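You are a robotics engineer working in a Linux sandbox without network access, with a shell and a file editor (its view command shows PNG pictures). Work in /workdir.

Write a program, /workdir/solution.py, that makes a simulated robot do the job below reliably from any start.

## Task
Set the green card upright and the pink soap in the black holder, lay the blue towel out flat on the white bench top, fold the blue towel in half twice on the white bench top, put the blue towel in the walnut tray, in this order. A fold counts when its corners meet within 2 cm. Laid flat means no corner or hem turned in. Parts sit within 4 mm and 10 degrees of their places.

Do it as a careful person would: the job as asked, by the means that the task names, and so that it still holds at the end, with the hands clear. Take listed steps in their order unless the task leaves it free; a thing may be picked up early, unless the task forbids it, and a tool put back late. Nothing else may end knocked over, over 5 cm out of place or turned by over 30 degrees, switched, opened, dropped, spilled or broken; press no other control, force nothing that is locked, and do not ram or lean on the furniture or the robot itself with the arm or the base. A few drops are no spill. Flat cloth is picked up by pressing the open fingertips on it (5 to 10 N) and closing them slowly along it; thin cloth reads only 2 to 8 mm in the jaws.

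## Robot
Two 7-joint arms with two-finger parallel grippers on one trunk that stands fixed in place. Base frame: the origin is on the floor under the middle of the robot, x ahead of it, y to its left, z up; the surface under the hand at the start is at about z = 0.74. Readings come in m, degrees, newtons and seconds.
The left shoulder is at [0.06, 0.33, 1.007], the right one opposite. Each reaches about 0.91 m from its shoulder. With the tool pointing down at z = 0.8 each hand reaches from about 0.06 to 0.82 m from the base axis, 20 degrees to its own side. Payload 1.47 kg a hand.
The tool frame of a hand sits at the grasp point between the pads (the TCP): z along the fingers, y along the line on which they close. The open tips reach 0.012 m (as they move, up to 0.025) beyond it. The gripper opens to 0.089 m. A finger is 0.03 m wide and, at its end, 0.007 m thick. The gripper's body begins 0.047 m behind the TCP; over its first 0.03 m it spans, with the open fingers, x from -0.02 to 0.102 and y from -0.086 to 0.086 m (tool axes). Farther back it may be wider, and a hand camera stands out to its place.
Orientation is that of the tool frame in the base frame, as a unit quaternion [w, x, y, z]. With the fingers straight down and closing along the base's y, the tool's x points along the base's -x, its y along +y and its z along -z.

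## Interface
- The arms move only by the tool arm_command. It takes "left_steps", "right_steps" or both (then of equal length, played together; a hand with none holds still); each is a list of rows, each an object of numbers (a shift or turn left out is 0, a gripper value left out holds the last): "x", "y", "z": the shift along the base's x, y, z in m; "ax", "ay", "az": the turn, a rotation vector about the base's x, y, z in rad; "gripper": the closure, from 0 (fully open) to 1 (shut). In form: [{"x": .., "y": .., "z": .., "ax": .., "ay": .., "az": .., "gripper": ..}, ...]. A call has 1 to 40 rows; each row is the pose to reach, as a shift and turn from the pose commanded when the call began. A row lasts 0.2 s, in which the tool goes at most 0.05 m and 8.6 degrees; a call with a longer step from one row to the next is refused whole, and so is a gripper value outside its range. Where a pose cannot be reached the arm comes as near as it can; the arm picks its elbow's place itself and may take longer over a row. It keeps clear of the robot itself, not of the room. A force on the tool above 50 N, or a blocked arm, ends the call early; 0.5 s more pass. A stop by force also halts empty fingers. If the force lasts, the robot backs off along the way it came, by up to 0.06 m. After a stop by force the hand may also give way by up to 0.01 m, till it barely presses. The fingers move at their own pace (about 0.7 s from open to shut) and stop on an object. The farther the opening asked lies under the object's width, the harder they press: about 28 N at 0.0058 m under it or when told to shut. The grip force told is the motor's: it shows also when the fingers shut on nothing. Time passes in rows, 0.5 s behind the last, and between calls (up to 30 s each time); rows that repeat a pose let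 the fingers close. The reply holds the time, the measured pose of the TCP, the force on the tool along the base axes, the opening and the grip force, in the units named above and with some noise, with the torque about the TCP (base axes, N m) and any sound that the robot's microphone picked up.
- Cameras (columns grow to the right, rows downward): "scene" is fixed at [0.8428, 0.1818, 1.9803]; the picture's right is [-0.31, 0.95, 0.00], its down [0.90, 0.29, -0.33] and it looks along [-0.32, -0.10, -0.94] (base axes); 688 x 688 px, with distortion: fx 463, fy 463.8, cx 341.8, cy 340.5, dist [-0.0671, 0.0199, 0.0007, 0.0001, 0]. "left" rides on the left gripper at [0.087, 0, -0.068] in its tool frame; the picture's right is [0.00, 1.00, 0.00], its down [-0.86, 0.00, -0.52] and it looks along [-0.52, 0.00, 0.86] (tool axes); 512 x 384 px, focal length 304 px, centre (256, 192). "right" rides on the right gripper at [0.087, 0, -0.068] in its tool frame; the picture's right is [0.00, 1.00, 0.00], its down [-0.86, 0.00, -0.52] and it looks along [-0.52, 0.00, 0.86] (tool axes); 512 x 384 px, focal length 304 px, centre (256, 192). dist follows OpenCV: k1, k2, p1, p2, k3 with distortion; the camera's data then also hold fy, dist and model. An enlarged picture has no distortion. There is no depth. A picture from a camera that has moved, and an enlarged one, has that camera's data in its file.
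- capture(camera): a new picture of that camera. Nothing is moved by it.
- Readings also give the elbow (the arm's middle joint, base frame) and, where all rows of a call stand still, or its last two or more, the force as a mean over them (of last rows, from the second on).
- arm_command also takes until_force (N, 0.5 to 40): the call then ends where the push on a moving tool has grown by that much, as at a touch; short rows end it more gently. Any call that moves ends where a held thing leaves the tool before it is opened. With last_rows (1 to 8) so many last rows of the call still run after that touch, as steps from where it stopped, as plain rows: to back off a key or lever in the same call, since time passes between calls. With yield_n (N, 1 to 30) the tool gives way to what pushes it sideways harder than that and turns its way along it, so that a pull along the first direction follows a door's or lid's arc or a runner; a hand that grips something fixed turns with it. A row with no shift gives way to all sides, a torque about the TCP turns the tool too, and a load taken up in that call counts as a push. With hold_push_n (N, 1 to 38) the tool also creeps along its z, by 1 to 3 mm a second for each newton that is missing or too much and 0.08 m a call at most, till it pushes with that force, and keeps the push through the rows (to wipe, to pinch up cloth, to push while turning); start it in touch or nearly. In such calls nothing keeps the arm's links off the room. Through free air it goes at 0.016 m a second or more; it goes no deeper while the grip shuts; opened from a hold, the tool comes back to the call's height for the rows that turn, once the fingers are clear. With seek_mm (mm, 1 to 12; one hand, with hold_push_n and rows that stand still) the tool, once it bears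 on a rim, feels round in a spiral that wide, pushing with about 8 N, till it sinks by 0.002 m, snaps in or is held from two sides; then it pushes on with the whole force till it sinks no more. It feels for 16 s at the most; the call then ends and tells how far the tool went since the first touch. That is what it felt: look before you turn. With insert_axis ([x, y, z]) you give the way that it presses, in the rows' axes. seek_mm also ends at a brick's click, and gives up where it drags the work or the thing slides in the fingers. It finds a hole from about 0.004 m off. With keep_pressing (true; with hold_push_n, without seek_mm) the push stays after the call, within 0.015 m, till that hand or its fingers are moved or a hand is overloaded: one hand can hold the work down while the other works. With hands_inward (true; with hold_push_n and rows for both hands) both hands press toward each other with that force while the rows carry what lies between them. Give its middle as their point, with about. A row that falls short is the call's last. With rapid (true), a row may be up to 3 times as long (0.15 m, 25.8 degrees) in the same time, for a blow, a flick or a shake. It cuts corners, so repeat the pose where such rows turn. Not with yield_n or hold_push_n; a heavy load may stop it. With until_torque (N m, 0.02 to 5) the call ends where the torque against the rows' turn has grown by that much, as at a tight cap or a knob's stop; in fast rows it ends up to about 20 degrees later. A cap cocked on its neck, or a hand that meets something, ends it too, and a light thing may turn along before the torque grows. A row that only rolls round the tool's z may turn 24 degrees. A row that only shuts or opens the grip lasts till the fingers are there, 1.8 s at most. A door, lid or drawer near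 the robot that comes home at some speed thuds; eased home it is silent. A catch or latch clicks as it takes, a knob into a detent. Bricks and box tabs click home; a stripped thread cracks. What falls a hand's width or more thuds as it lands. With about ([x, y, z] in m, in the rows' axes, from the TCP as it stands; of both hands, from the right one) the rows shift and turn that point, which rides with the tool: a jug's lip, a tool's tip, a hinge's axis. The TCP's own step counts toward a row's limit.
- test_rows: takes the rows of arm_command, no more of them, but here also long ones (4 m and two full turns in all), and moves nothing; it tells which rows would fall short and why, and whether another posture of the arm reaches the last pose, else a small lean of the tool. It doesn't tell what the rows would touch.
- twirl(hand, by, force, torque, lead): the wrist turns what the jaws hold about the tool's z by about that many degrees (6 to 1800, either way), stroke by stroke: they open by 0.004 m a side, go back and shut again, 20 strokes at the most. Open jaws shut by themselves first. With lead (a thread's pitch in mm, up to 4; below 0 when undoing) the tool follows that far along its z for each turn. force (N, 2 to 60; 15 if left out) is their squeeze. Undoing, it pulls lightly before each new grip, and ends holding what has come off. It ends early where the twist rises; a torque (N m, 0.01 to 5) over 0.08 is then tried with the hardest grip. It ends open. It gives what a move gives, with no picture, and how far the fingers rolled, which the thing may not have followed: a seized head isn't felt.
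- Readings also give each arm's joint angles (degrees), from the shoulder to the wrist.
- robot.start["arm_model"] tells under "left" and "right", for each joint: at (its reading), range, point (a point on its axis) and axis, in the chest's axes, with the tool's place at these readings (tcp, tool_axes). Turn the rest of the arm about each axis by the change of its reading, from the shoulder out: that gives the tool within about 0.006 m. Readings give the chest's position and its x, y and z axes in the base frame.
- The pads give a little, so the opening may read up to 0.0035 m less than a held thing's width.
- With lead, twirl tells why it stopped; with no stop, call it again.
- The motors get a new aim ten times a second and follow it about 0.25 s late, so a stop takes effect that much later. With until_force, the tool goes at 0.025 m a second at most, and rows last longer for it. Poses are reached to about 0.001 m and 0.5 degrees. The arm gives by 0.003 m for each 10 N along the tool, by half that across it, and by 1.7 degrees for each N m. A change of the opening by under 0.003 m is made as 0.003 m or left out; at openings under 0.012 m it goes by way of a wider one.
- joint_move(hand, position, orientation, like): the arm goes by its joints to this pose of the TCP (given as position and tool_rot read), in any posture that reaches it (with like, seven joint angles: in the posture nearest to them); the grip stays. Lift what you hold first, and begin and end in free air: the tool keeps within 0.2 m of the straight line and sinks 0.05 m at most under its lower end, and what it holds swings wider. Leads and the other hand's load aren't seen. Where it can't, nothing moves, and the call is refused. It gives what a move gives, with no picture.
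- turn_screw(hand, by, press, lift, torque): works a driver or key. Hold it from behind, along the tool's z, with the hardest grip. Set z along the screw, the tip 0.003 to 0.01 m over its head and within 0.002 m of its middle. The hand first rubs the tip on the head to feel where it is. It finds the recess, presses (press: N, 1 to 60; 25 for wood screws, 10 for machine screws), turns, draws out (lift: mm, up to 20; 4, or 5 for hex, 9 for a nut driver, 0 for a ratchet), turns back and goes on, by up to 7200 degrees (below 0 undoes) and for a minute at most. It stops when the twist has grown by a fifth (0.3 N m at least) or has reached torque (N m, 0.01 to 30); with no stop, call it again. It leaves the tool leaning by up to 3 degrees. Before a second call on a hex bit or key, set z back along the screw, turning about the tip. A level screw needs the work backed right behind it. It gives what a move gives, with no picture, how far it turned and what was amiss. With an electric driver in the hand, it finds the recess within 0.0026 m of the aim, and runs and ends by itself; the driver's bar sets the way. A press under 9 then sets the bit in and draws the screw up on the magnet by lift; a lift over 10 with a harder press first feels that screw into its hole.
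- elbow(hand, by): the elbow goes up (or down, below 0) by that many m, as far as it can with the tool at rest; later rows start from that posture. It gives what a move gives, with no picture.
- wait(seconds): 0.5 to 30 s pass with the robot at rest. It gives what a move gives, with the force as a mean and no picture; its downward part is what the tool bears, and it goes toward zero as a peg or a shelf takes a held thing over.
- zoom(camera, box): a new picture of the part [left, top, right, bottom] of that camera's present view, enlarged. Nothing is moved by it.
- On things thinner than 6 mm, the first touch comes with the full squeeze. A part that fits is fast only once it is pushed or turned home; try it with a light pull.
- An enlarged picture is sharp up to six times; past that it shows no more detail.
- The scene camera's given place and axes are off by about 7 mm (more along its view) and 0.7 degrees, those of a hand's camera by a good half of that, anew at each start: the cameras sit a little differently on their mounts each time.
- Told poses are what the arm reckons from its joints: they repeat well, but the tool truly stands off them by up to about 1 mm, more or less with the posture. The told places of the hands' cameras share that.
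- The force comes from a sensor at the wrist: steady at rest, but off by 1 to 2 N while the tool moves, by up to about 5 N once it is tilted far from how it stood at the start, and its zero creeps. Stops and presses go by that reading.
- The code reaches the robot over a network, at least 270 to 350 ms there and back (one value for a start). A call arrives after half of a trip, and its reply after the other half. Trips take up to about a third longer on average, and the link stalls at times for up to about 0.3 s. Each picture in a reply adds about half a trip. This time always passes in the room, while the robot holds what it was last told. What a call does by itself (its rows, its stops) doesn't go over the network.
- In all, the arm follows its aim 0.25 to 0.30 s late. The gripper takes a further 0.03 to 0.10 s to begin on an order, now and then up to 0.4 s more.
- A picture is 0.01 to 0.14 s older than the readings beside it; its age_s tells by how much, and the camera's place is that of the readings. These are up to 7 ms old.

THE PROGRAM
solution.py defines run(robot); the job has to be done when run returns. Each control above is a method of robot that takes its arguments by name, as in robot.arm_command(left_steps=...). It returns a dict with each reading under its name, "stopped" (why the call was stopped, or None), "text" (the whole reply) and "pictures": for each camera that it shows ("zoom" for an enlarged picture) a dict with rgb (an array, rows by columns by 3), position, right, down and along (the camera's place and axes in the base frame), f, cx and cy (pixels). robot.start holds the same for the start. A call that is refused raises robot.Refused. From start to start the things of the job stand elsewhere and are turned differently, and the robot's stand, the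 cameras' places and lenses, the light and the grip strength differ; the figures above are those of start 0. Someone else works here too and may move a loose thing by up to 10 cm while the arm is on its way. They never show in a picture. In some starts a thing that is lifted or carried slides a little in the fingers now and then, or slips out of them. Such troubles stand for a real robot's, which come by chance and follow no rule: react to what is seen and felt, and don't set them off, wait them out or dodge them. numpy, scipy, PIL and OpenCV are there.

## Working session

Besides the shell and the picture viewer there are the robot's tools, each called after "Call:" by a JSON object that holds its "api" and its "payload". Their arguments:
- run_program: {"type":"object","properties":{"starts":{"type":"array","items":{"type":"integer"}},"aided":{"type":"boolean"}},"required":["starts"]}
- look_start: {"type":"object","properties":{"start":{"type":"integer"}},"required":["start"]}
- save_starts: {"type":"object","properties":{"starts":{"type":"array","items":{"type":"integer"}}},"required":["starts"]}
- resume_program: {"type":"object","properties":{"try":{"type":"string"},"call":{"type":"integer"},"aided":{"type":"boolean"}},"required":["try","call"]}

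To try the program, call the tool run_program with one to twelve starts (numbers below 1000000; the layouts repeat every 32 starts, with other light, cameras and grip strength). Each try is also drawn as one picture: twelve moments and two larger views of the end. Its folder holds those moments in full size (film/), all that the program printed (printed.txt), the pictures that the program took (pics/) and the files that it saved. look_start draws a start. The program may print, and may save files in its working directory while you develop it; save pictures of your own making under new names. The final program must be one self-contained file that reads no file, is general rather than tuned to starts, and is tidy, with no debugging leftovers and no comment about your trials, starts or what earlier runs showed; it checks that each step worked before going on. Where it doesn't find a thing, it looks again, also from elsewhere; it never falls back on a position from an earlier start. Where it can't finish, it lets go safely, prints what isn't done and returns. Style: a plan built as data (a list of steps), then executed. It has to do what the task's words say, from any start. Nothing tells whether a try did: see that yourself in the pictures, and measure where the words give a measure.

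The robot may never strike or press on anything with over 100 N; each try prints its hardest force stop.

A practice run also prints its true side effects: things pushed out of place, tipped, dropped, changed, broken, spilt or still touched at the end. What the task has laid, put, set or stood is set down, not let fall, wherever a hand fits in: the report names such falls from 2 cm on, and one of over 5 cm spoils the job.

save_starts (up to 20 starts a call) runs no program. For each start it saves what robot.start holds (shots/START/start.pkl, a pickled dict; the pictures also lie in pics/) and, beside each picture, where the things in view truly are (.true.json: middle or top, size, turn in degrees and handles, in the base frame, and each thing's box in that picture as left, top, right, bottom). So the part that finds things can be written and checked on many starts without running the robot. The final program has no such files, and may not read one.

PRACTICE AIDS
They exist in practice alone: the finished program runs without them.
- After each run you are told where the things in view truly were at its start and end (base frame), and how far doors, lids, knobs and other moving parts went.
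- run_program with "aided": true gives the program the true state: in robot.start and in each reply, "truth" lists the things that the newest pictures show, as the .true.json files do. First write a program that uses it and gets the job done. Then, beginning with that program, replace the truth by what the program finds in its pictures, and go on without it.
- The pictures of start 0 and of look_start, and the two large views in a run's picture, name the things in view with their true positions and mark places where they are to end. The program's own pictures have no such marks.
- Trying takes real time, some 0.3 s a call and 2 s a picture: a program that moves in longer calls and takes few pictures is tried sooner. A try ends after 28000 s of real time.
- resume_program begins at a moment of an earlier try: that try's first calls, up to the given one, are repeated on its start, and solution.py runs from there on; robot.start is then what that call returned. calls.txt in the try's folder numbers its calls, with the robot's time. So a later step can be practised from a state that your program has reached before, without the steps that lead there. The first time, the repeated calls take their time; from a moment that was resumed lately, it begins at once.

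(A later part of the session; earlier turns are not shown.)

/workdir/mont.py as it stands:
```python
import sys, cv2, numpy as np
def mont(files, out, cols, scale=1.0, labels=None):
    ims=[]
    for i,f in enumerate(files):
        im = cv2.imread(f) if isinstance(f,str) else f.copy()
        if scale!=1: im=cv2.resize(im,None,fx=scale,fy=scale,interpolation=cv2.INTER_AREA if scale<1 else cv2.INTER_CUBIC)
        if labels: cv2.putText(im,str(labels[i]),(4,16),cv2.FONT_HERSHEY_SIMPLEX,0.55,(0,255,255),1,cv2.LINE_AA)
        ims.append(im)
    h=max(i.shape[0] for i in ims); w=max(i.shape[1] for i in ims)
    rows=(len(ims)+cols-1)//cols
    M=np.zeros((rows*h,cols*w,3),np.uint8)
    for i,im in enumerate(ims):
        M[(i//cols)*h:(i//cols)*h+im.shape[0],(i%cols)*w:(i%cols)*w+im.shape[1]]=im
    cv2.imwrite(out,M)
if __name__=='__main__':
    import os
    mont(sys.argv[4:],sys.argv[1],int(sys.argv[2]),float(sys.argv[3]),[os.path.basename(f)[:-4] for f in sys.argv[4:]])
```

```bash
cd /workdir && cat src/f_station.py src/g_parts.py
```

```text
# ---------------------------------------------------------------- the workplace

class Station:
    """The robot at the bench, with what it knows of the things there."""

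    LEVELS = {HOLDER: TOP, CARD: TOP + 0.008, SOAP: TOP, TRAY: TOP}

    def __init__(self, robot):
        self.rig = Rig(robot)
        self.eyes = Eyes(self.rig, robot.start["pictures"])
        self.bench = Bench(self.eyes.whole["scene"])
        self.things, self.held, self.last_view = {}, {}, None
        self.clutter = self.heap = np.zeros((0, 2))

    def rest(self, hand, back=0.0):
        """A pose that leaves the view free and keeps off the walls."""
        side = 1 if hand == "left" else -1
        y = float(np.clip(0.52 * side, self.bench.low[1] - 0.1, self.bench.high[1] - 0.02))
        position = np.array([0.30 - back if abs(y) > 0.48 else 0.34 - back / 2, y, 1.0 + back])
        return Pose(position, self.rig.chain[hand].azimuth(position), opening=None if hand in self.held else 0.04)

    def park(self, hands=HANDS, back=0.0):
        goals = {h: self.rest(h, back) for h in hands if self.rig.miss(h, self.rest(h, back)) > 0.4}
        if goals:
            self.rig.go({h: self.rig.route(h, goal, TOP + 0.14)[::2] for h, goal in goals.items()})

    def prepare(self):
        """Parks the arms, looks the bench over and gauges the hand cameras."""
        for hand in HANDS:
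            self.rig.unwind(hand, self.rest(hand))
        view = self.eyes.look("scene")
        self.bench = Bench(view)
        self.eyes.balance("scene", view, self.level_points(self.bench.low, self.bench.high))
        self.survey()
        for hand in HANDS:
            self.gauge(hand)

    @staticmethod
    def level_points(low, high, count=30):
        return np.array([(x, y, TOP) for x, y in product(*np.linspace(low, high, count).T)])

    def survey(self):
        """Finds the things, the towel and whatever else stands on the bench, with the scene camera."""
        self.park()
        self.things, clutter, heap = {}, [], []
        for start in (0.0, 0.58):
            low = self.bench.low + [0.0, start]
            view = self.eyes.look("scene", self.level_points(low, low + [0.62, 0.81], 2))
            for shape, level in self.LEVELS.items():
                frame = shape.find(view, level, self.bench)
                if frame and (shape not in self.things or view.inside(view.project(shape.corners(frame))).all()):
                    self.things[shape] = frame
            grid = Grid(low, low + [0.69, 0.81], 0.006)
            cloth = grid.from_above(view, TOP + 0.01, blueness(view))[0] > 0.5
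            cloth = ndimage.binary_opening(cloth, iterations=3)
            odd = np.maximum(darkness(view), np.hypot(view.red, view.blue) / 0.3).astype(np.float32)
            odd = (grid.from_above(view, TOP + 0.02, odd)[0] > 0.5) & ~ndimage.binary_dilation(cloth, iterations=3)
            clutter.append(grid.places(ndimage.binary_opening(ndimage.binary_closing(odd))))
            heap.append(grid.places(cloth))
        self.clutter, self.heap = np.vstack(clutter), np.vstack(heap)
        self.clutter = self.clutter[self.bench.margin(self.clutter) > 0.03]
        for shape in set(self.things) - {CARD}:
            local = self.things[shape].inward(np.insert(self.clutter, 2, TOP, axis=1))[:, :2]
            self.clutter = self.clutter[np.any(np.abs(local) > shape.size[:2] / 2 + 0.022, axis=1)]

    def align(self, seen, measured):
        """Shifts the scene camera, and all that it told, so that it agrees with a hand camera."""
        shift = at_height(measured.origin - seen.origin, 0.0)
        if np.linalg.norm(self.eyes.offset["scene"] + shift) < 0.05:
            self.eyes.offset["scene"] = self.eyes.offset["scene"] + shift
            self.things = {shape: Frame(frame.origin + shift, frame.axes) for shape, frame in self.things.items()}
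            self.bench.low, self.clutter, self.heap = (xy + shift[:2] for xy in (self.bench.low, self.clutter, self.heap))

    def obstacles(self, but=()):
        """Points on everything hard that stands on the bench."""
        points = [shape.points(frame) for shape, frame in self.things.items() if shape not in but]
        return np.vstack(points + [np.insert(self.clutter, 2, TOP + z, axis=1) for z in (0.02, 0.07)])

    def free_spots(self, hand, room, but=()):
        """Places in easy reach with that much bare bench around them, the nearest to the hand first."""
        spots = self.level_points(self.bench.low, self.bench.high, 60)[:, :2]
        taken = np.vstack([self.obstacles(but)[:, :2], self.heap])
        space = np.minimum(KDTree(taken).query(spots)[0], self.bench.margin(spots))
        if TRAY in self.things:
            space[np.linalg.norm(spots - self.things[TRAY].origin[:2], axis=1) < 0.15] = 0.0
        reach = np.linalg.norm(spots - self.rig.chain[hand].shoulder[:2], axis=1)
        cost = 20 * np.maximum(room - space, 0) + 20 * np.maximum(np.abs(reach - 0.48) - 0.21, 0)
        return spots[np.argsort(cost + np.linalg.norm(spots - self.rig.position(hand)[:2], axis=1))]

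    def gauge(self, hand):
        for attempt, spot in enumerate(self.free_spots(hand, 0.11)[:120:30]):
            heading = self.rig.chain[hand].azimuth(spot) + 40 * attempt
            pose = Pose(at_height(spot + 0.02 * direction(heading), TOP + 0.035), heading, opening=MAX_OPENING)
            self.rig.travel({hand: self.rig.leaning(hand, pose)})
            view = self.eyes.look(hand)
            if self.eyes.gauge(hand, view):
                self.eyes.balance(hand, view, self.level_points(spot - 0.05, spot + 0.05))
                return self.park([hand])
        raise Trouble(f"the {hand} camera does not see its fingertips")

    def level(self, shape):
        """The height on which a thing stands."""
        seats = {CARD: Holder.SLOT, SOAP: Holder.RECESS}
        if shape in seats and shape in self.things and HOLDER in self.things:
            if np.all(np.abs(self.things[HOLDER].inward(self.things[shape].origin)[:2]) < HOLDER.size[:2] / 2):
                return TOP + seats[shape][2]
        return self.LEVELS[shape]

    def sight(self, hand, shape):
        """Looks for a thing with a hand's camera, first closely and then widely."""
        last = self.things.get(shape)
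        for part in [shape.corners(last, 0.03)] * bool(last) + [None]:
            view = self.last_view = self.eyes.look(hand, part)
            if hand in self.held:
                load, grip = self.held[hand]
                view.hide(load.corners(self.rig.tool(hand) @ grip, 0.002))
            frame = shape.find(view, self.level(shape), self.bench, last)
            if frame:
                return frame
        return None

    def search(self, shape):
        """Looks for a thing again: with the arms further back, then from above with each hand."""
        others = dict(self.things)
        others.pop(shape, None)
        for back in (0.0, 0.1):
            self.park(back=back)
            for low in self.level_points(self.bench.low, self.bench.low + [0.2, 0.9], 2)[:, :2].tolist() + [None]:
                part = None if low is None else self.level_points(low, np.add(low, 0.5), 2)
                frame = shape.find(self.eyes.look("scene", part), self.LEVELS[shape], self.bench)
                if frame:
                    self.things = {**others, shape: frame}
                    return
        self.things = others
        for y in np.linspace(self.bench.high[1] - 0.25, self.bench.low[1] + 0.25, 5):
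            hand = "left" if y > 0 else "right"
            self.park([other(hand)])
            pose = Pose((self.bench.low[0] + 0.1, y, 1.05), 180.0 if y > 0 else -180.0)
            pose = pose.but(heading=self.rig.chain[hand].azimuth(pose.position) + 160 * np.sign(y))
            self.rig.move({hand: self.rig.route(hand, self.rig.leaning(hand, pose), 1.0)})
            frame = self.sight(hand, shape)
            if frame:
                self.things[shape] = frame
                return
        raise Trouble(f"the {shape.name} is not to be seen")

    def where(self, shape):
        if shape not in self.things:
            self.search(shape)
        return self.things[shape]

    def home_in(self, hand, shape, hover):
        """Hovers over a thing till the hand's camera finds it where it was expected."""
        for _ in range(6):
            expected = self.where(shape)
            self.park([other(hand)])
            self.rig.travel({hand: hover(expected)}, TOP + 0.15)
            frame = self.sight(hand, shape)
            if not frame:
                del self.things[shape]
                continue
            if not self.eyes.offset["scene"].any():
                self.align(expected, frame)
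            self.things[shape] = frame
            swing = abs(wrap(frame.yaw - expected.yaw, shape.period))
            if np.linalg.norm(frame.origin - expected.origin) < 0.008 and swing < 4:
                return frame
        raise Trouble(f"the {shape.name} does not stay in view")


# ---------------------------------------------------------------- the card and the soap

class Part:
    """A thing that goes into the holder, and how it is handled."""

    def __init__(self, shape, seat, sink, grasp_height, turns, spare, feel):
        self.shape, self.seat, self.sink = shape, seat, sink
        self.grasp_height, self.turns, self.spare, self.feel = grasp_height, turns, spare, feel

    def width(self, turn_by):
        return self.shape.size[0 if turn_by % 180 else 1]


CARD_PART = Part(CARD, Holder.SLOT, sink=0.014, grasp_height=0.048, turns=(0, 180), spare=0.02,
                 feel=[(0, 0), (0, 1.2), (0, -1.2), (0, 2.4), (0, -2.4)])
SOAP_PART = Part(SOAP, Holder.RECESS, sink=0.0055, grasp_height=0.0035, turns=(90, 270, 0, 180), spare=0.013,
                 feel=[(0, 0), (0, 1.5), (0, -1.5), (1.5, 0), (-1.5, 0)])


class Fitter:
    """Sets parts into the holder."""

    def __init__(self, station):
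        self.station, self.rig, self.eyes = station, station.rig, station.eyes
        self.trued = set()

    def choose_hand(self, part):
        places = [self.station.where(shape).origin for shape in (part.shape, HOLDER)]
        reach = {h: max(np.linalg.norm((p - self.rig.chain[h].shoulder)[:2]) for p in places) for h in HANDS}
        return "left" if reach["left"] < max(0.69, reach["right"]) else "right"

    def awkwardness(self, hand, pose, opening, obstacles):
        roll = abs(self.rig.roll(hand, pose))
        return roll / 180 + 5 * (roll > 170) + 1000 * max(0.0, 0.006 - pose.clearance(obstacles, opening))

    def grasp(self, hand, part, frame):
        """The best pose in which to take a part, and by how much it is turned against the part."""
        obstacles = self.station.obstacles([part.shape]) if part.shape is SOAP else []
        options = []
        for turn_by in part.turns:
            opening = part.width(turn_by) + part.spare
            pose = Pose(frame.outward(UP * part.grasp_height), frame.yaw + turn_by, opening=opening)
            cost = self.awkwardness(hand, pose, opening, obstacles) + 2 * (turn_by not in part.turns[:2])
            options.append((cost, turn_by, self.rig.leaning(hand, pose)))
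        return min(options, key=lambda option: option[:2])[1:]

    def take(self, hand, part):
        """Grips and lifts a part. Returns whether this grasp will do for setting it in."""
        def hover(frame):
            height = max(frame.origin[2] + part.shape.size[2] + 0.03, TOP + 0.09)
            return self.grasp(hand, part, frame)[1].but(z=height, opening=0.075)

        frame = self.station.home_in(hand, part.shape, hover)
        turn_by, pose = self.grasp(hand, part, frame)
        above = pose.but(z=frame.origin[2] + part.shape.size[2] + 0.008, opening=pose.opening)
        self.rig.go({hand: self.rig.route(hand, above.but(z=self.rig.position(hand)[2], opening=pose.opening), 0) + [above]}, 0.12)
        if self.rig.move({hand: [pose]}, 0.025, until_force=6):
            raise Trouble(f"the fingers met something beside the {part.shape.name}")
        self.rig.play({hand: [pose.but(opening=part.width(turn_by) + gap) for gap in (0.009, 0.005)]
                       + [pose.but(opening=max(0.0, part.width(turn_by) - 0.008))] * 3})
        upright = Pose(UP * part.grasp_height, turn_by, (pose.lean @ direction(pose.heading)) * direction(turn_by))
        self.station.held[hand] = part.shape, upright.tool.inverse()
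        self.rig.go({hand: [self.rig.leaning(hand, pose.but(UP * 0.03))]}, 0.06)
        del self.station.things[part.shape]
        return turn_by in part.turns[:2]

    def measure_grip(self, hand, part):
        """Sees anew how a part sits between the fingers."""
        tool = self.rig.tool(hand)
        expected = tool @ self.station.held[hand][1]
        view = self.eyes.look(hand, part.shape.corners(expected, 0.012))
        if part.shape is SOAP:
            view.clear[:] = 1
        frame, share = part.shape.fit(view, expected, part.shape.colour(view), (0.004, 0.004, 0.002, 0.02, 0.02, 0.005))
        log('in hand', share, (tool.inverse() @ frame).origin * 1000, np.degrees(turn_vector(expected.axes.T @ frame.axes)))  # DEV
        if share < 0.3:
            raise Trouble(f"the {part.shape.name} is not in the hand")
        self.station.held[hand] = part.shape, tool.inverse() @ frame

    def seating(self, hand, part, holder):
        """The pose of the hand that puts the held part in its seat."""
        def cost(pose):
            if part.shape is CARD:
                return self.awkwardness(hand, pose, 0.0, [])
            return self.awkwardness(hand, pose, 0.0, []) + 2 * (direction(pose.heading) @ holder.axes[:2, 1] > 0)

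        grip = self.station.held[hand][1]
        return min((Pose.of(holder @ Frame.level(part.seat, yaw) @ grip.inverse()) for yaw in (0, 180)), key=cost)

    def lower(self, hand, pose, height):
        """Lowers a held part, gently from that height above a pose on. Returns how far above the pose it ends."""
        start = pose.but(UP * height)
        self.rig.go({hand: [pose.but(z=self.rig.position(hand)[2]), start, start]}, 0.08)
        self.rig.go({hand: [start]})
        self.rig.move({hand: [pose.but(UP * -0.002)]}, 0.008, until_force=3.5)
        log('lowered', (self.rig.position(hand) - pose.position) * 1000, self.rig.force(hand), str(self.rig.state['stopped'])[:20])  # DEV
        return self.rig.position(hand)[2] - pose.position[2]

    def release(self, hand, part, frame):
        pose, width = self.rig.pose(hand), self.rig.opening(hand)
        self.rig.play({hand: [pose.but(opening=width + share * part.spare) for share in (0.3, 0.6, 1.0, 1.0)]})
        del self.station.held[hand]
        self.station.things[part.shape] = frame
        self.rig.go({hand: [self.rig.leaning(hand, pose.but(z=TOP + 0.11))]}, 0.12)

    def set_aside(self, hand, part):
        """Puts a held part down where the hand can take it from any side."""
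        grip = self.station.held[hand][1]
        frame = Frame.level(at_height(self.station.free_spots(hand, 0.1)[0], TOP), (self.rig.tool(hand) @ grip).yaw)
        pose = Pose.of(frame @ grip.inverse())
        self.rig.travel({hand: pose.but(UP * 0.03)}, TOP + 0.13)
        self.lower(hand, pose, 0.006)
        self.release(hand, part, frame)

    def true_up(self, hand):
        """Corrects the hand camera's place by what two opposite views of the holder disagree in."""
        for _ in range(3):
            frames, tools = [], []
            for roll in (-80, 80) if self.rig.roll(hand, self.rig.pose(hand)) < 0 else (80, -80):
                def hover(at):
                    heading = self.rig.chain[hand].azimuth(at.origin) + roll
                    return self.rig.leaning(hand, Pose(at_height(at.origin, TOP + 0.11), heading, opening=MAX_OPENING))

                holder = self.station.home_in(hand, HOLDER, hover)
                view = self.station.last_view
                frames.append(HOLDER.fit(view, holder, darkness(view), (0.05, 0.05, 0.05, 1e-5, 1e-5, 1.0))[0])
                tools.append(self.rig.tool(hand).axes)
            rows = np.vstack([(tools[0] - tools[1])[:2], tools[0][2] + tools[1][2], [0.0, 10.0, 0.0]])
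            gaps = np.r_[(frames[1].origin - frames[0].origin)[:2], 2 * TOP - frames[0].origin[2] - frames[1].origin[2], 0.0]
            offset = np.linalg.lstsq(rows, gaps, rcond=None)[0]
            log('true up', offset * 1000, (rows @ offset - gaps) * 1000)  # DEV
            if np.linalg.norm(offset) < 0.006 and np.abs(rows @ offset - gaps).max() < 0.003:
                self.eyes.offset[hand] = self.eyes.offset[hand] + offset
                self.trued.add(hand)
                return

    def place(self, part):
        hand = self.choose_hand(part)
        if hand not in self.trued:
            self.true_up(hand)
        if not self.take(hand, part):
            self.set_aside(hand, part)
            self.take(hand, part)
        for offset in part.feel:
            holder = self.station.home_in(hand, HOLDER, lambda at: self.seating(hand, part, at).but(z=TOP + 0.1))
            self.measure_grip(hand, part)
            dev_parts(self, hand, part, holder)  # DEV
            pose = self.seating(hand, part, holder).but(holder.axes[:, :2] @ offset / 1000)
            if self.lower(hand, pose, part.sink + 0.004) < 0.55 * part.sink:
                return self.release(hand, part, holder @ Frame.level(part.seat, 0))
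            self.rig.go({hand: [pose.but(z=TOP + 0.1)]}, 0.08)
        raise Trouble(f"the {part.shape.name} does not go into the holder")

    def seated(self, part):
        """Whether a hand's camera shows the part in its seat."""
        station, hand = self.station, self.choose_hand(part)
        if station.level(part.shape) != TOP + part.seat[2]:
            return False

        def hover(holder):
            poses = [Pose(at_height(holder.outward(part.seat), TOP + 0.125), holder.yaw + turn_by, opening=MAX_OPENING)
                     for turn_by in (-90, -65, -115)]
            return self.rig.leaning(hand, next(p for p in poses if abs(self.rig.roll(hand, p)) < 168))

        seat = station.home_in(hand, HOLDER, hover) @ Frame.level(part.seat, 0)
        view = self.eyes.look(hand, part.shape.corners(seat, 0.02))
        shape, play = (SLOTTED_CARD, 0.02) if part.shape is CARD else (SUNK_SOAP, 0.003)
        frame, share = shape.fit(view, seat, shape.colour(view), (0.01, 0.003, 0.002, play, 0.03, 0.1))
        middle = seat.inward(frame.outward(UP * shape.bounds[1, 2] / 2)) - UP * shape.bounds[1, 2] / 2
        log('seated', part.shape.name, share, middle * 1000, frame.tilt, wrap(frame.yaw - seat.yaw))  # DEV
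        if share < 0.5:
            del station.things[part.shape]
            return False
        station.things[part.shape] = Frame.level(at_height(frame.origin, seat.origin[2]), frame.yaw)
        return np.linalg.norm(middle) < 0.0035 and frame.tilt < 7.5 and abs(wrap(frame.yaw - seat.yaw)) < 7
```

```bash
cd /workdir && cat dev.py solution.py ed.py lay.py sheet.py
```

```text
import glob, os, time, json
for _f in sorted(glob.glob('/workdir/src/*.py')):
    exec(compile(open(_f).read(), _f, 'exec'), globals())
np.set_printoptions(precision=4, suppress=True, linewidth=200)
def truth(r, name):
    st = r.state if hasattr(r,'state') else r
    for t in st.get('truth') or []:
        if t['name']==name: return t
def proj(p, X):
    v=np.asarray(X)-p['position']; return np.array([p['cx']+p['f']*(v@p['right'])/(v@p['along']), p['cy']+p['f']*(v@p['down'])/(v@p['along'])])
def szoom(rig, X, half=0.25):
    p=rig.robot.start['pictures']['scene'] if 'scene' in rig.robot.start['pictures'] else None
    if p is None:
        p=rig.call('capture',camera='scene')['pictures']['scene']; rig.robot.start['pictures']['scene']=p
    u,w=proj(p,X); s=half*p['f']/((np.asarray(X)-p['position'])@p['along'])
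    return rig.call('zoom',camera='scene',box=[int(max(u-s,0)),int(max(w-s,0)),int(min(u+s,688)),int(min(w+s,688))])
def log(*a):
    print(*a,file=open('log.txt','a'))
def show(rig, tag):
    s=rig.state
    log(f"[{s['clock']:.1f} rt{time.time()-T0:.0f}] {tag} {(s.get('stopped') or '')[:70]}", *[f"{h[0]}: p={rig.position(h).round(3)} F={rig.force(h)} o={rig.opening(h)}" for h in HANDS])
T0=time.time()

def xpinch(rig, poses, force=6, opening=0.04, n=2):
    rig.move({h:[p.but(z=max(p.position[2]+0.05,0.83),opening=opening),p] for h,p in poses.items()})
    P={h:p.but(z=0.748) for h,p in poses.items()}
    rig.move({h:[p] for h,p in P.items()},speed=0.1)
    P={h:rig.pose(h) for h in poses}
    rig.play({h:[p]*3+[p.but(opening=o) for o in np.linspace(opening,0,n+1)[1:]] for h,p in P.items()},hold_push_n=force); show(rig,'pinched')
def near_heading(rig,h,pos,hd):
    az=rig.chain[h].azimuth(pos); return az+wrap(hd-az,180)
def park(rig):
    rig.move({'left':[Pose([0.25,0.55,1.0],45,opening=0.04)],'right':[Pose([0.25,-0.55,1.0],-45,opening=0.04)]})
def tc(rig):
    t=truth(rig,'blue towel'); C=np.array(t['own_corners']); log('  corners',C.tolist(),'open',t['lies_open'],'top',t['top_z'],'edges',np.linalg.norm(C-np.roll(C,-1,0),axis=1).round(3)); return C
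def variant():
    n=int(open('/workdir/variant').read()); open('/workdir/variant','w').write(str(n+1)); log('variant',n); return n
def look(rig,half=0.3):
    c=truth(rig,'blue towel')['centre']; szoom(rig,c,half); return tc(rig)
def aside(rig,hands=HANDS):
    rig.move({h:[Pose([0.30,0.42*(1 if h=='left' else -1),0.95],rig.pose(h).heading,opening=0.04)] for h in hands})

def autolean(rig,h,p):
    d=np.asarray(p)-rig.chain[h].shoulder; r=np.linalg.norm(d[:2])
    for l in np.radians(np.arange(0,62,2)):
        if math.hypot(r-0.272*math.sin(l)-0.076*math.cos(l), d[2]+0.272*math.cos(l)-0.076*math.sin(l))<0.62: break
    return unit(d[:2])*math.degrees(l)
def xfold(rig,src,dst,opening=0.04,inset=0.014,short=0.047,peak=0.35,zend=0.755,lean0=0):
    P={}; d={}
    for h in src:
        d[h]=unit(dst[h]-src[h]); p=at_height(src[h]+d[h]*inset,0.78)
        hd=near_heading(rig,h,p,angle_of(d[h])+90)
        P[h]=Pose(p,hd,direction(hd)*(lean0.get(h,0) if lean0 else 0))
    xpinch(rig,P,opening=opening)
    way={}
    for h in src:
        a=P[h].position[:2]; b=dst[h]-d[h]*short; L=np.linalg.norm(b-a)
        pts=[at_height(a+(b-a)*(0.5*(1-np.cos(t))/2+0.5*t/np.pi),0.745+(zend-0.745)*t/np.pi+peak*L*np.sin(t)) for t in np.linspace(0,np.pi,9)[1:]]
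        way[h]=[P[h].but(position=q,lean=autolean(rig,h,q)) for q in pts]
    rig.move(way,speed=0.15); show(rig,'over'); look(rig,0.25)
    rig.move({h:[rig.pose(h).but(opening=0.04)]+[rig.pose(h).but(z=0.88,lean=autolean(rig,h,rig.pose(h).but(z=0.88).position))] for h in src},speed=0.2); show(rig,'released')
    aside(rig,list(src))
def epinch(rig,h,edge,d,force,opening,tilt,gap=0.003,z=0.752,sweep=0.0):
    p=at_height(edge+d*(opening/2-gap),z); P=Pose(p,near_heading(rig,h,p,angle_of(d)+90),d*tilt)
    rig.move({h:[P.but(z=0.81,opening=opening),P]})
    rig.play({h:[P]*4+[P.but(opening=opening*(1-s),shift=at_height(d*sweep*s,0)) for s in (0.33,0.67,1)]+[P.but(opening=0,shift=at_height(d*sweep,0))]},hold_push_n=force)
    show(rig,f'pinch F{force} o{opening} t{tilt} g{gap} s{sweep}')
    return P
def fold2(rig,h,src,dst,mode,opening=0.05,F=10,short=0.06,peak=0.45,zend=0.775,endlean=0,inset=None):
    d=unit(dst-src)
    p=at_height(src+d*(inset if inset is not None else opening/2+0.002 if mode=='A' else 0.018),0.752)
    P=Pose(p,near_heading(rig,h,p,angle_of(d)+(90 if mode=='A' else 0)))
    rig.move({h:[P.but(z=0.83,opening=opening),P]})
    rig.play({h:[P]*4+[P.but(opening=opening*s) for s in (0.5,0)]},hold_push_n=F); show(rig,'pinched')
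    a=p[:2]; b=dst-d*short; L=np.linalg.norm(b-a)
    ts=np.linspace(0,np.pi,9)[1:]
    pts=[at_height(a+(b-a)*(0.5*(1-np.cos(t))/2+0.5*t/np.pi),0.748+(zend-0.748)*t/np.pi+peak*L*np.sin(t)) for t in ts]
    rig.move({h:[P.but(position=q,lean=autolean(rig,h,q)-d*endlean*t/np.pi) for q,t in zip(pts,ts)]},speed=0.15); show(rig,'over'); rig.call('capture',camera=h); tc(rig)
    Q=rig.pose(h)
    rig.move({h:[Q.but(opening=0.06),Q.but(z=0.88,lean=autolean(rig,h,Q.but(z=0.88).position))]},speed=0.2)
    aside(rig,[h])

def hzoom(rig,h,X,half):
    A=rig.tool(h).axes; pos=rig.tool(h).origin+A@[0.087,0,-0.068]
    p=dict(position=pos,right=A@[0,1,0],down=A@[-0.857,0,-0.515],along=A@[-0.515,0,0.857],f=304,cx=256,cy=192)
    u,w=proj(p,X); s=half*304/((np.asarray(X)-pos)@p['along'])
    u=np.clip(u,s,512-s); w=np.clip(w,0.75*s,384-0.75*s)
    return rig.call('zoom',camera=h,box=[int(u-s),int(w-0.75*s),int(u+s),int(w+0.75*s)])

def spread(C):
    return np.linalg.norm(C[:,None,:2]-C[None,:,:2],axis=2).max().round(4)
def press_close(rig,P,F,op):
    Q={h:rig.pose(h) for h in P}
    rig.play({h:[q]*5+[q.but(opening=op*s) for s in (0.75,0.5,0.25,0)] for h,q in Q.items()},hold_push_n=F); show(rig,'pinched')
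def arc(a,b,z0,z1,peak,n=8):
    L=np.linalg.norm(b-a); ts=np.linspace(0,np.pi,n+1)[1:]
    return [at_height(a+(b-a)*(0.5*(1-np.cos(t))/2+0.5*t/np.pi),z0+(z1-z0)*t/np.pi+peak*L*np.sin(t)) for t in ts], ts/np.pi
def rot2(a): return np.array([[np.cos(np.radians(a)),-np.sin(np.radians(a))],[np.sin(np.radians(a)),np.cos(np.radians(a))]])
def offs(rig,ref):
    t=truth(rig,'blue towel'); C=np.array(t['own_corners'])[:,:2]; Q=np.array(t['corners'])[:,:2]
    E=Q-np.roll(Q,1,0); a=np.degrees(np.angle(np.sum(np.linalg.norm(E,axis=1)*np.exp(4j*np.arctan2(E[:,1],E[:,0]))))/4); a=ref+wrap(a-ref,90)
    o=(C-C.mean(0))@rot2(a)*1000
    log('  offs',o.round(0).astype(int).tolist(),'ang',round(a),'spread',spread(C),'open',t['lies_open'],'top',t['top_z'],'centre',t['centre']); return o
def apinch(rig,P,d,op,w,F,n=8):
    Q={h:rig.pose(h) for h in P}; D={h:at_height(d[h] if isinstance(d,dict) else d,0) for h in P}
    rig.play({h:[q]*6+[q.but(opening=op-(op-w)*s,shift=D[h]*(op-w)*s/2) for s in np.linspace(0,1,n+1)[1:]]+[q.but(opening=0,shift=D[h]*(op-w)/2)] for h,q in Q.items()},hold_push_n=F); show(rig,'pinched')
def fit(rig,h,p): return p.but(lean=autolean(rig,h,p.position),opening=p.opening)
def home(rig,hands=HANDS):
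    for h in hands:
        s=1 if h=='left' else -1
        P=Pose([0.30,0.52*s,1.0],38*s); q=rig.chain[h].solve(P.tcp,P.axes)
        x,y,z,w=Rotation.from_matrix(P.axes).as_quat()
        try: rig.call('joint_move',hand=h,position=P.tcp.tolist(),orientation=[w,x,y,z],like=np.degrees(q).tolist())
        except rig.robot.Refused as e: log('refused',e)
        log('home',h,rig.state['clock'],rig.joints(h),rig.state['stopped'])

import pickle, traceback
_call=Rig.call
def _counted(self,control,**a):
    r=_call(self,control,**a); self.n=getattr(self,'n',0)+1
    if control=='arm_command' and ('short' in r['text'] or 'not reach' in r['text']): log('   TEXT',self.n,r['text'][:300].replace('\n',' '))
    return r
Rig.call=_counted
SHAPES={s.name:s for s in (HOLDER,CARD,SOAP,TRAY)}
def checkpoint(st,tag='',extra=None):
    n=st.rig.n; log(f'[{st.rig.state["clock"]:.0f} rt{time.time()-T0:.0f}] CK {n} {tag}')
    pickle.dump(dict(n=n,pics=st.pics,mount={h:(f.origin,f.axes) for h,f in st.eyes.mount.items()},cast=st.eyes.cast,offset=st.eyes.offset,low=st.bench.low,
        things={s.name:(f.origin,f.axes) for s,f in st.things.items()},held={h:(s.name,g.origin,g.axes) for h,(s,g) in st.held.items()},clutter=st.clutter,heap=st.heap,extra=extra,clock=st.rig.state['clock'],tcp=st.rig.tool('left').origin),open(f'ck_{n}.pkl','wb'))
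def station(robot):
    if robot.start['clock']<0.01:
        st=Station(robot); st.pics=robot.start['pictures']; st.extra=None; return st,True
    for f in sorted(glob.glob('/workdir/runs/*/ck_*.pkl'),reverse=True):
        if f.split('/')[3].split('_start')[1].split('_')[0]!=os.getcwd().split('_start')[1].split('_')[0]: continue
        d=pickle.load(open(f,'rb'))
        if abs(d['clock']-robot.start['clock'])<1.5 and np.linalg.norm(d['tcp']-robot.start['left_position'])<0.003: break
    else: raise Exception('no checkpoint %s'%robot.start['clock'])
    log('resumed',f)
    robot.start['pictures']=d['pics']; st=Station(robot); st.pics=d['pics']; st.rig.n=d['n']
    st.eyes.mount={h:Frame(*v) for h,v in d['mount'].items()}; st.eyes.cast=d['cast']; st.eyes.offset=d['offset']; st.bench.low=d['low']
    st.things={SHAPES[n]:Frame(*v) for n,v in d['things'].items()}; st.held={h:(SHAPES[n],Frame(o,a)) for h,(n,o,a) in d['held'].items()}
    st.clutter=d['clutter']; st.heap=d['heap']; st.extra=d['extra']; return st,False
def load(run,n,cam=None):
    f=glob.glob(f'/workdir/runs/{run}/pics/{n:03d}_*.json'); f=[x for x in f if 'true' not in x][0]; p=json.load(open(f)); p['rgb']=cv2.imread(f[:-5]+'.png')[...,::-1]
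    v=View(p); ck=sorted(glob.glob(f'/workdir/runs/{run}/ck_*.pkl')) or sorted(glob.glob(f'/workdir/runs/*_start{run.split("start")[1]}/ck_*.pkl'))
    if ck:
        d=pickle.load(open(ck[-1],'rb')); cam=cam or ('scene' if v.position[2]>1.6 else 'left'); v.cast=d['cast'][cam]
        v.position=v.position+(d['offset'][cam] if cam=='scene' else (v.axes@d['mount'][cam][1].T)@d['offset'][cam])
        v.bench=Bench.__new__(Bench); v.bench.low=d['low']
    return v
def dev_parts(F,hand,part,holder):
    T={t['name']:t for t in F.rig.state.get('truth') or []}; tool=F.rig.tool(hand); g=F.station.held[hand][1]
    if part.shape.name in T and HOLDER.name in T:
        log('   err(tool axes) held',((tool@g).outward(UP*part.shape.size[2]/2)-T[part.shape.name]['centre'])@tool.axes*1000,'holder',(holder.origin+UP*0.015-T[HOLDER.name]['centre'])@tool.axes*1000)
exec(open('/workdir/dev.py').read())
def run(robot):
    try:
        st,fresh=station(robot); st.prepare(); checkpoint(st,'prepared')
        F=Fitter(st)
        for part in (CARD_PART,SOAP_PART):
          for k in range(3):
            try: F.place(part)
            except Trouble as e:
                log('TROUBLE',e); st.held.clear(); st.rig.grip({h:0.03 for h in HANDS}); continue
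            ok=F.seated(part)
            T={t['name']:t for t in st.rig.state['truth']}; H=T['black holder']; hf=Frame.level([*H['centre'][:2],TOP],H['yaw']); t=T[part.shape.name]
            log('  TRUE',ok,(hf.inward(t['centre'])-part.seat-UP*part.shape.size[2]/2)*1000,t['tilt'],wrap(t['yaw']-H['yaw'],180))
            if ok: break
        st.park(); checkpoint(st,'parts done')
    except Exception: log(traceback.format_exc())
def sub(f,*pairs):
    f='/workdir/src/'+f if '/' not in f else f
    s=open(f).read()
    for a,b in zip(pairs[::2],pairs[1::2]):
        assert s.count(a)==1,(f,a,s.count(a))
        s=s.replace(a,b)
    open(f,'w').write(s)
import json,glob,numpy as np,cv2
def layout(s):
    T={}
    for f in sorted(glob.glob(f'/workdir/shots/{s}/pics/000_*.true.json')):
        for t in json.load(open(f))['things']: T.setdefault(t['name'],t)
    return T
def rect(c,size,yaw):
    a=np.radians(yaw); R=np.array([[np.cos(a),-np.sin(a)],[np.sin(a),np.cos(a)]])
    return np.array(c[:2])+(np.array([[1,1],[1,-1],[-1,-1],[-1,1]])*np.array(size[:2])/2)@R.T
if __name__=='__main__':
    ims=[]
    S=190
    for s in range(32):
        T=layout(s); im=np.full((int(1.2*S),int(1.6*S),3),255,np.uint8)
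        b=T['white bench top']; y0=b['top'][1]
        P=lambda p: np.round(np.stack([(0.8+y0-np.asarray(p)[...,1])*S,(1.17-np.asarray(p)[...,0])*S],-1)).astype(np.int32)
        cv2.fillPoly(im,[P(rect(b['top'],b['size'],b['yaw']))],(225,225,225))
        for n,t in T.items():
            if n in('white bench top',): continue
            if n=='blue towel': cv2.polylines(im,[P(np.array(t['corners']))],True,(255,120,0),1); continue
            if 'size' not in t: continue
            c=t.get('centre',t.get('top')); 
            cv2.fillPoly(im,[P(rect(c,t['size'],t['yaw']))],{'tray':(30,60,120),'walnut tray':(30,60,120),'black holder':(0,0,0),'pink soap':(200,150,255)}.get(n,(0,150,200)))
        for sy,col in((0.33,(0,160,0)),(-0.33,(0,0,255))):
            for r in (0.72,0.85): cv2.circle(im,tuple(P([0.06,sy]).tolist()),int(r*S),col,1,cv2.LINE_AA)
            cv2.circle(im,tuple(P([0.06,sy]).tolist()),4,col,-1)
        cv2.putText(im,f"{s} {b['top'][0]:.2f} {y0:.2f}",(2,12),0,0.45,(0,0,0),1)
        cv2.rectangle(im,(0,0),(im.shape[1]-1,im.shape[0]-1),(0,0,0),1)
        ims.append(im)
    ims+=[ims[0]*0]*4
    cv2.imwrite('v/a.png',np.vstack([np.hstack(ims[i:i+6]) for i in range(0,36,6)]))
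import sys,glob
from mont import *
pat=sys.argv[1:]; fs=[]
H=int(pat.pop(0)); cols=int(pat.pop(0))
for p in pat: fs+=[f for f in sorted(glob.glob(p)) if '/000_' not in f]
ims=[cv2.imread(f) for f in fs]
ims=[cv2.resize(i,(int(i.shape[1]*H/i.shape[0]),H),interpolation=cv2.INTER_AREA) for i in ims]
mont(ims,'v/a.png',cols,1,[f.split('/')[1].split('start')[-1]+':'+f.split('/')[-1][:-4] for f in fs])
```

Call:
{"api": "run_program", "payload": {"starts": [34,37,50,61], "aided": true}}

```text
start 34: the program ran to its end; ended at 189 s after 107 calls; force stops 0; side effects: gt soap is still touched; picture: runs/045_start34/film.png
truly, at the start (base frame, m): black holder middle [0.267, 0.375, 0.755], turned 178.0 degrees; green card middle [0.566, 0.242, 0.783], turned -87.0 degrees; pink soap middle [0.379, 0.397, 0.749], turned -124.0 degrees; blue towel middle [0.366, 0.051, 0.763], its own corners [[0.279, -0.007, 0.743], [0.441, -0.019, 0.743], [0.366, 0.184, 0.743], [0.297, -0.022, 0.766]], 27% lying open; white bench top top [0.529, 0.0, 0.74], turned -90.0 degrees; tray top [0.427, -0.377, 0.745], turned -92.0 degrees; cream card middle [0.608, 0.244, 0.783], turned -87.0 degrees; red card middle [0.65, 0.246, 0.783], turned -87.0 degrees; oak card rack middle [0.608, 0.244, 0.751], turned -87.0 degrees
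truly, at the end (base frame, m): black holder middle [0.267, 0.375, 0.755], turned 178.0 degrees; green card middle [0.266, 0.343, 0.791], turned -2.0 degrees; pink soap middle [0.277, 0.44, 1.056], turned 97.0 degrees; blue towel middle [0.366, 0.051, 0.763], its own corners [[0.279, -0.007, 0.743], [0.441, -0.019, 0.743], [0.366, 0.184, 0.743], [0.297, -0.022, 0.766]], 27% lying open; white bench top top [0.529, 0.0, 0.74], turned -90.0 degrees; tray top [0.427, -0.377, 0.745], turned -92.0 degrees; walnut tray middle [0.427, -0.377, 0.752], turned -92.0 degrees

start 37: the program ran to its end; ended at 124 s after 64 calls; force stops 0; side effects: none; picture: runs/045_start37/film.png
truly, at the start (base frame, m): black holder middle [0.378, 0.298, 0.755], turned 55.0 degrees; green card middle [0.507, 0.414, 0.783], turned -103.0 degrees; pink soap middle [0.405, 0.423, 0.749], turned -99.0 degrees; blue towel middle [0.479, 0.01, 0.759], its own corners [[0.418, -0.01, 0.743], [0.527, -0.092, 0.743], [0.576, 0.16, 0.744], [0.36, 0.003, 0.758]], 32% lying open; white bench top top [0.629, 0.0, 0.74], turned -90.0 degrees; tray top [0.528, -0.333, 0.745], turned -70.0 degrees; cream card middle [0.548, 0.405, 0.783], turned -103.0 degrees; red card middle [0.589, 0.395, 0.783], turned -103.0 degrees; oak card rack middle [0.548, 0.405, 0.751], turned -103.0 degrees; walnut tray middle [0.528, -0.333, 0.752], turned -70.0 degrees
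truly, at the end (base frame, m): black holder middle [0.378, 0.298, 0.755], turned 55.0 degrees; green card middle [0.35, 0.315, 0.791], turned -125.0 degrees; pink soap middle [0.393, 0.288, 0.765], turned -125.0 degrees; blue towel middle [0.479, 0.01, 0.759], its own corners [[0.418, -0.01, 0.743], [0.527, -0.092, 0.743], [0.576, 0.16, 0.744], [0.36, 0.003, 0.758]], 32% lying open; white bench top top [0.629, 0.0, 0.74], turned -90.0 degrees; tray top [0.528, -0.333, 0.745], turned -70.0 degrees; cream card middle [0.548, 0.405, 0.783], turned -103.0 degrees; oak card rack middle [0.548, 0.405, 0.751], turned -103.0 degrees; red card middle [0.589, 0.395, 0.783], turned -103.0 degrees; walnut tray middle [0.528, -0.333, 0.752], turned -70.0 degrees

start 50: the program ran to its end; ended at 158 s after 84 calls; force stops 0; side effects: none; picture: runs/045_start50/film.png
truly, at the start (base frame, m): black holder middle [0.375, 0.327, 0.755], turned 20.0 degrees; green card middle [0.586, 0.4, 0.783], turned -118.0 degrees; pink soap middle [0.393, 0.44, 0.749], turned 114.0 degrees; blue towel middle [0.482, 0.09, 0.761], its own corners [[0.405, 0.053, 0.743], [0.551, 0.006, 0.743], [0.531, 0.248, 0.743], [0.359, 0.046, 0.762]], 28% lying open; white bench top top [0.629, 0.0, 0.74], turned -90.0 degrees; tray top [0.511, -0.291, 0.745], turned -63.0 degrees; cream card middle [0.623, 0.38, 0.783], turned -118.0 degrees; walnut tray middle [0.511, -0.291, 0.752], turned -63.0 degrees; red card middle [0.66, 0.36, 0.783], turned -118.0 degrees; oak card rack middle [0.623, 0.38, 0.751], turned -118.0 degrees
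truly, at the end (base frame, m): black holder middle [0.375, 0.327, 0.755], turned 20.0 degrees; green card middle [0.365, 0.357, 0.791], turned -160.0 degrees; pink soap middle [0.381, 0.31, 0.765], turned 20.0 degrees; blue towel middle [0.482, 0.09, 0.761], its own corners [[0.405, 0.053, 0.743], [0.551, 0.006, 0.743], [0.531, 0.248, 0.743], [0.359, 0.046, 0.762]], 28% lying open; white bench top top [0.629, 0.0, 0.74], turned -90.0 degrees; tray top [0.511, -0.291, 0.745], turned -63.0 degrees; walnut tray middle [0.511, -0.291, 0.752], turned -63.0 degrees; cream card middle [0.623, 0.38, 0.783], turned -118.0 degrees; oak card rack middle [0.623, 0.38, 0.751], turned -118.0 degrees

start 61: the program ran to its end; ended at 171 s after 91 calls; force stops 0; side effects: none; picture: runs/045_start61/film.png
truly, at the start (base frame, m): black holder middle [0.453, -0.002, 0.755], turned 137.0 degrees; green card middle [0.67, -0.126, 0.783], turned -56.0 degrees; pink soap middle [0.69, 0.018, 0.749], turned 166.0 degrees; blue towel middle [0.596, -0.31, 0.762], its own corners [[0.519, -0.314, 0.743], [0.633, -0.405, 0.743], [0.697, -0.177, 0.743], [0.48, -0.308, 0.79]], 27% lying open; white bench top top [0.729, -0.4, 0.74], turned -90.0 degrees; tray top [0.561, -0.777, 0.745], turned -85.0 degrees; walnut tray middle [0.561, -0.777, 0.752], turned -85.0 degrees
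truly, at the end (base frame, m): black holder middle [0.453, -0.002, 0.755], turned 138.0 degrees; green card middle [0.428, -0.022, 0.791], turned -42.0 degrees; pink soap middle [0.465, 0.011, 0.765], turned -42.0 degrees; blue towel middle [0.596, -0.31, 0.762], its own corners [[0.519, -0.314, 0.743], [0.633, -0.405, 0.743], [0.697, -0.177, 0.743], [0.48, -0.309, 0.79]], 27% lying open; white bench top top [0.729, -0.4, 0.74], turned -90.0 degrees; tray top [0.561, -0.777, 0.745], turned -85.0 degrees
```

```bash
cd /workdir && for s in 34 37 50 61; do echo == $s; cat runs/045_start$s/log.txt | cut -c1-200; done
```

```text
== 34
[24 rt25] CK 11 prepared
true up [ 4.4103  0.0003 -0.2287] [ 0.0144  0.0032 -0.      0.0029]
in hand 1.0 [ 2.7583 -0.1838 72.8112] [-0.2588 -0.1762  0.0021]
   err(tool axes) held [ 5.0267 -0.4272  0.2152] holder [ 4.6685 -0.5312  0.0081]
lowered [0.7057 0.1437 0.6969] [ 0.   0.1 -0.2] stopped in row 13 (l
seated green card 0.9842046481459888 [-0.2805 -1.532  -0.378 ] 1.7114751037424951 0.2476263395184901
  TRUE True [-0.1174 -0.1846  0.    ] 0 0.0
in hand 0.9133902916541466 [ 0.666   0.257  28.7651] [ 1.1051  0.3559 -0.0192]
   err(tool axes) held [ 3.4234  0.5884 -0.0285] holder [4.0581 0.8365 0.006 ]
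lowered [ 0.0247 -0.2147  0.7521] [ 0.2  0.2 -0.1] stopped in row 8 (le
seated pink soap 1.0 [-0.4966 -4.5657  1.0488] 0.014862693592107066 -0.1762018170274473
  TRUE False [-1.3706 -0.0588 -0.5   ] 0 0.0
in hand 0.8365622887244591 [ 1.2949  0.5868 28.7207] [1.083  0.0975 0.0025]
   err(tool axes) held [ 3.6733  0.1669 -0.8889] holder [-0.8779  0.9083  0.0073]
lowered [ 0.5735 -0.1435  6.4062] [-0.1  0.4  0.1] stopped in row 4 (le
in hand 0.8586446321927584 [ 0.6211  0.6414 28.8112] [0.9115 0.1099 0.0039]
   err(tool axes) held [3.5725 0.4026 0.0588] holder [-0.7327  0.6141 -0.0129]
lowered [0.4324 0.2524 7.0284] [ 0.3  0.3 -0.5] stopped in row 4 (le
in hand 0.8788038400503305 [ 0.3835  0.5376 29.3315] [0.7882 0.0372 0.0079]
   err(tool axes) held [3.0928 0.5315 0.1048] holder [-0.6056  0.7263 -0.0235]
lowered [0.4309 0.8269 4.2188] [-0.5  0.8  0.5] stopped in row 5 (le
in hand 0.9190887451171875 [-0.3098  0.7049 29.8103] [0.6526 0.0053 0.0102]
   err(tool axes) held [2.7292 0.7886 0.0138] holder [-0.5521  0.7933 -0.0243]
lowered [0.5094 0.2001 5.0165] [0.  0.3 0. ] stopped in row 5 (le
in hand 0.9417120126577524 [-0.5746  0.5487 29.7529] [ 0.7347 -0.047   0.01  ]
   err(tool axes) held [ 2.6619 -0.0828  0.6982] holder [-0.4054  0.7232 -0.0294]
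lowered [0.448  0.8411 4.286 ] [0.2 1.1 0.6] stopped in row 6 (le
TROUBLE the pink soap does not go into the holder
Traceback (most recent call last):
  File "solution.py", line 8, in run
    try: F.place(part)
         ~~~~~~~^^^^^^
  File "/workdir/src/g_parts.py", line 140, in place
    hand = self.choose_hand(part)
  File "/workdir/src/g_parts.py", line 30, in choose_hand
    places = [self.station.where(shape).origin for shape in (part.shape, HOLDER)]
              ~~~~~~~~~~~~~~~~~~^^^^^^^
  File "/workdir/src/f_station.py", line 151, in where
    self.search(shape)
    ~~~~~~~~~~~^^^^^^^
  File "/workdir/src/f_station.py", line 143, in search
    frame = self.sight(hand, shape)
  File "/workdir/src/f_station.py", line 114, in sight
    for part in [shape.corners(last, 0.03)] * bool(last) + [None]:
                 ~~~~~~~~~~~~~^^^^^^^^^^^^
  File "/workdir/src/d_shape.py", line 46, in corners
    return frame.outward(box_corners(self.bounds + [[-margin, -margin, 0.0], [margin, margin, 0.0]]))
           ^^^^^^^^^^^^^
AttributeError: 'NoneType' object has no attribute 'outward'

== 37
[24 rt25] CK 11 prepared
true up [ 2.0773  0.0277 -1.2272] [ 1.4001 -0.1337  0.0012  0.277 ]
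in hand 1.0 [ 2.3305  0.0891 72.7395] [ 0.1529  0.1712 -0.0038]
   err(tool axes) held [1.5691 0.208  0.1365] holder [-0.851   0.0321 -0.0031]
lowered [0.0415 0.637  0.1684] [0.  0.1 0.3] stopped in row 13 (l
seated green card 1.0 [-2.6659 -0.6049  1.1885] 2.0171366130207495 -0.28156900767294246
  TRUE True [-2.1346  0.4871  0.    ] 0 0.0
lowered [-0.2226  0.5651  0.9001] [ 0.2 -0.2  0.3] stopped in row 5 (le
in hand 0.7840604341947115 [-0.3749 -0.1623 27.5512] [ 0.8239 -0.2965  0.0136]
   err(tool axes) held [ 0.8479  0.123  -1.6417] holder [ 0.4398 -1.0728  0.0074]
lowered [-0.285  -0.2534  1.8456] [0.  0.  0.1] stopped in row 7 (le
seated pink soap 1.0 [-0.1118 -0.5517  2.1917] 0.006663942540097466 -0.04785983029444196
  TRUE True [ 0.4121 -0.023  -0.5   ] 0 0.0
[124 rt138] CK 64 parts done
== 50
[21 rt23] CK 11 prepared
true up [ 4.5616 -0.0183 -3.991 ] [-0.9295  0.0132  0.0031 -0.1826]
true up [ 5.1657 -0.0202 -4.3177] [ 1.0241 -0.0233 -0.0028 -0.2019]
true up [ 4.5858 -0.0197 -4.2468] [-1.0019  0.0171 -0.0028 -0.197 ]
in hand 1.0 [ 0.0616  0.1499 72.9939] [-0.5433 -0.0329  0.0875]
   err(tool axes) held [ 0.525  -0.2233 -0.7059] holder [ 2.0682  1.2527 -0.0032]
lowered [-0.3379  0.188  -0.0922] [-0.3  0.   0.4] stopped in row 13 (l
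seated green card 1.0 [ 1.3321 -1.6215  0.5   ] 1.2257688235464288 -0.2016228825753501
  TRUE True [ 0.8637 -0.589   0.    ] 0 0.0
true up [ 4.5763 -0.0553 -2.8273] [-2.8132  0.0461  0.0094 -0.5533]
lowered [0.6055 0.5651 1.2002] [-0.1 -0.1  0.6] stopped in row 5 (le
in hand 0.9076923076923077 [-0.2046 -0.0654 26.0112] [ 1.265  -0.2427  0.0136]
   err(tool axes) held [ 2.8225 -1.2166 -2.4723] holder [ 2.7593 -0.0636  0.015 ]
lowered [0.486  0.1176 2.8908] [-0.1 -0.3  0.3] stopped in row 7 (le
seated pink soap 1.0 [ 0.0151 -0.852   3.2103] 0.19689673038067484 0.30723909762221524
  TRUE True [-0.1762 -0.0269 -0.5   ] 0 0.0
[157 rt159] CK 84 parts done
== 61
[22 rt24] CK 11 prepared
true up [ 0.4461  0.0257 -0.9982] [-1.0059 -0.8344 -0.0033  0.257 ]
in hand 1.0 [ 2.0617 -0.0364 72.7714] [-0.0192 -0.14   -0.0031]
   err(tool axes) held [ 1.5981  0.3262 -0.5252] holder [-2.9597 -0.4396  0.0124]
lowered [ 0.4647 -0.3416  0.7342] [0.3 0.4 0.3] stopped in row 13 (r
seated green card 1.0 [ 4.4365 -1.504  -0.2869] 1.0295416051316282 -0.1798570664041108
  TRUE False [ 3.2305 -0.4736  0.    ] 0 0.0
true up [ 2.9102 -0.0245  0.8668] [ 0.9418 -0.8064  0.0009 -0.2445]
in hand 1.0 [ 1.4421  0.853  73.038 ] [ 1.2262 -0.2376  0.2388]
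   err(tool axes) held [ 2.776  -0.064   0.5473] holder [-0.8203  0.0454 -0.0016]
lowered [-0.1197  0.1167 -0.5295] [ 0.3 -0.5  0.3] stopped in row 13 (l
seated green card 1.0 [ 3.9048 -1.9194 -0.9117] 0.9450010221637951 0.3241810377182617
  TRUE False [ 3.2305 -0.4736  0.    ] 0 1.0
in hand 1.0 [ 2.3347  1.1042 73.0947] [ 1.0827 -0.2549  0.1956]
   err(tool axes) held [ 2.8811  0.4956 -0.0999] holder [-0.9776  0.1347  0.0027]
lowered [-0.3196  0.521   0.71  ] [ 0.3 -0.1  0.3] stopped in row 12 (l
seated green card 1.0 [ 5.4066 -1.9279 -0.9353] 0.9140248374018274 0.3213733078048904
  TRUE False [ 5.196  -0.6088  0.    ] 0 0.0
in hand 0.7615384615384615 [ 0.8878  0.4974 29.1278] [-1.0553 -0.6048 -0.0251]
   err(tool axes) held [1.7517 0.6673 0.7333] holder [1.4893 0.808  0.0064]
lowered [-0.05   -0.2798  0.2946] [0.5 0.  0.4] stopped in row 8 (le
seated pink soap 1.0 [ 0.0432 -3.1483  0.1744] 0.14588740175673 0.22225367238485205
  TRUE True [-0.219   0.3095 -0.5   ] 0 0.0
[171 rt177] CK 91 parts done
```

```bash
cd /workdir && ls runs/045_start34/pics | grep png | tr '\n' ' ' && cat mont.py && cat t11.py | head -40
```

```text
000_left.png 000_right.png 000_scene.png 004_scene.png 005_zoom.png 006_zoom.png 008_left.png 012_right.png 016_zoom.png 020_zoom.png 024_zoom.png 032_zoom.png 033_zoom.png 042_zoom.png 043_zoom.png 046_zoom.png 054_zoom.png 055_zoom.png 064_zoom.png 065_zoom.png 067_zoom.png 075_zoom.png 076_zoom.png 083_zoom.png 084_zoom.png 091_zoom.png 092_zoom.png 100_zoom.png 101_zoom.png 108_zoom.png 109_zoom.png 118_zoom.png 119_zoom.png 120_zoom.png 121_zoom.png 122_scene.png 124_zoom.png 125_zoom.png 126_zoom.png 127_zoom.png 128_scene.png import sys, cv2, numpy as np
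def mont(files, out, cols, scale=1.0, labels=None):
    ims=[]
    for i,f in enumerate(files):
        im = cv2.imread(f) if isinstance(f,str) else f.copy()
        if scale!=1: im=cv2.resize(im,None,fx=scale,fy=scale,interpolation=cv2.INTER_AREA if scale<1 else cv2.INTER_CUBIC)
        if labels: cv2.putText(im,str(labels[i]),(4,16),cv2.FONT_HERSHEY_SIMPLEX,0.55,(0,255,255),1,cv2.LINE_AA)
        ims.append(im)
    h=max(i.shape[0] for i in ims); w=max(i.shape[1] for i in ims)
    rows=(len(ims)+cols-1)//cols
    M=np.zeros((rows*h,cols*w,3),np.uint8)
    for i,im in enumerate(ims):
        M[(i//cols)*h:(i//cols)*h+im.shape[0],(i%cols)*w:(i%cols)*w+im.shape[1]]=im
    cv2.imwrite(out,M)
if __name__=='__main__':
    import os
    mont(sys.argv[4:],sys.argv[1],int(sys.argv[2]),float(sys.argv[3]),[os.path.basename(f)[:-4] for f in sys.argv[4:]])
exec(open('/workdir/dev.py').read())
for n in (6,32,27,28,38):
    v=load('044_start50',n); col=HOLDER.colour(v); t0=time.time()
    for g in HOLDER.guesses(v,col,TOP,v.bench):
        f,s=HOLDER.fit(v,g,col); print(n,g.origin,round(g.yaw),'->',f.origin,round(f.yaw),round(s,2),round(HOLDER.likeness(v,f,col),2),round(time.time()-t0,1))
```

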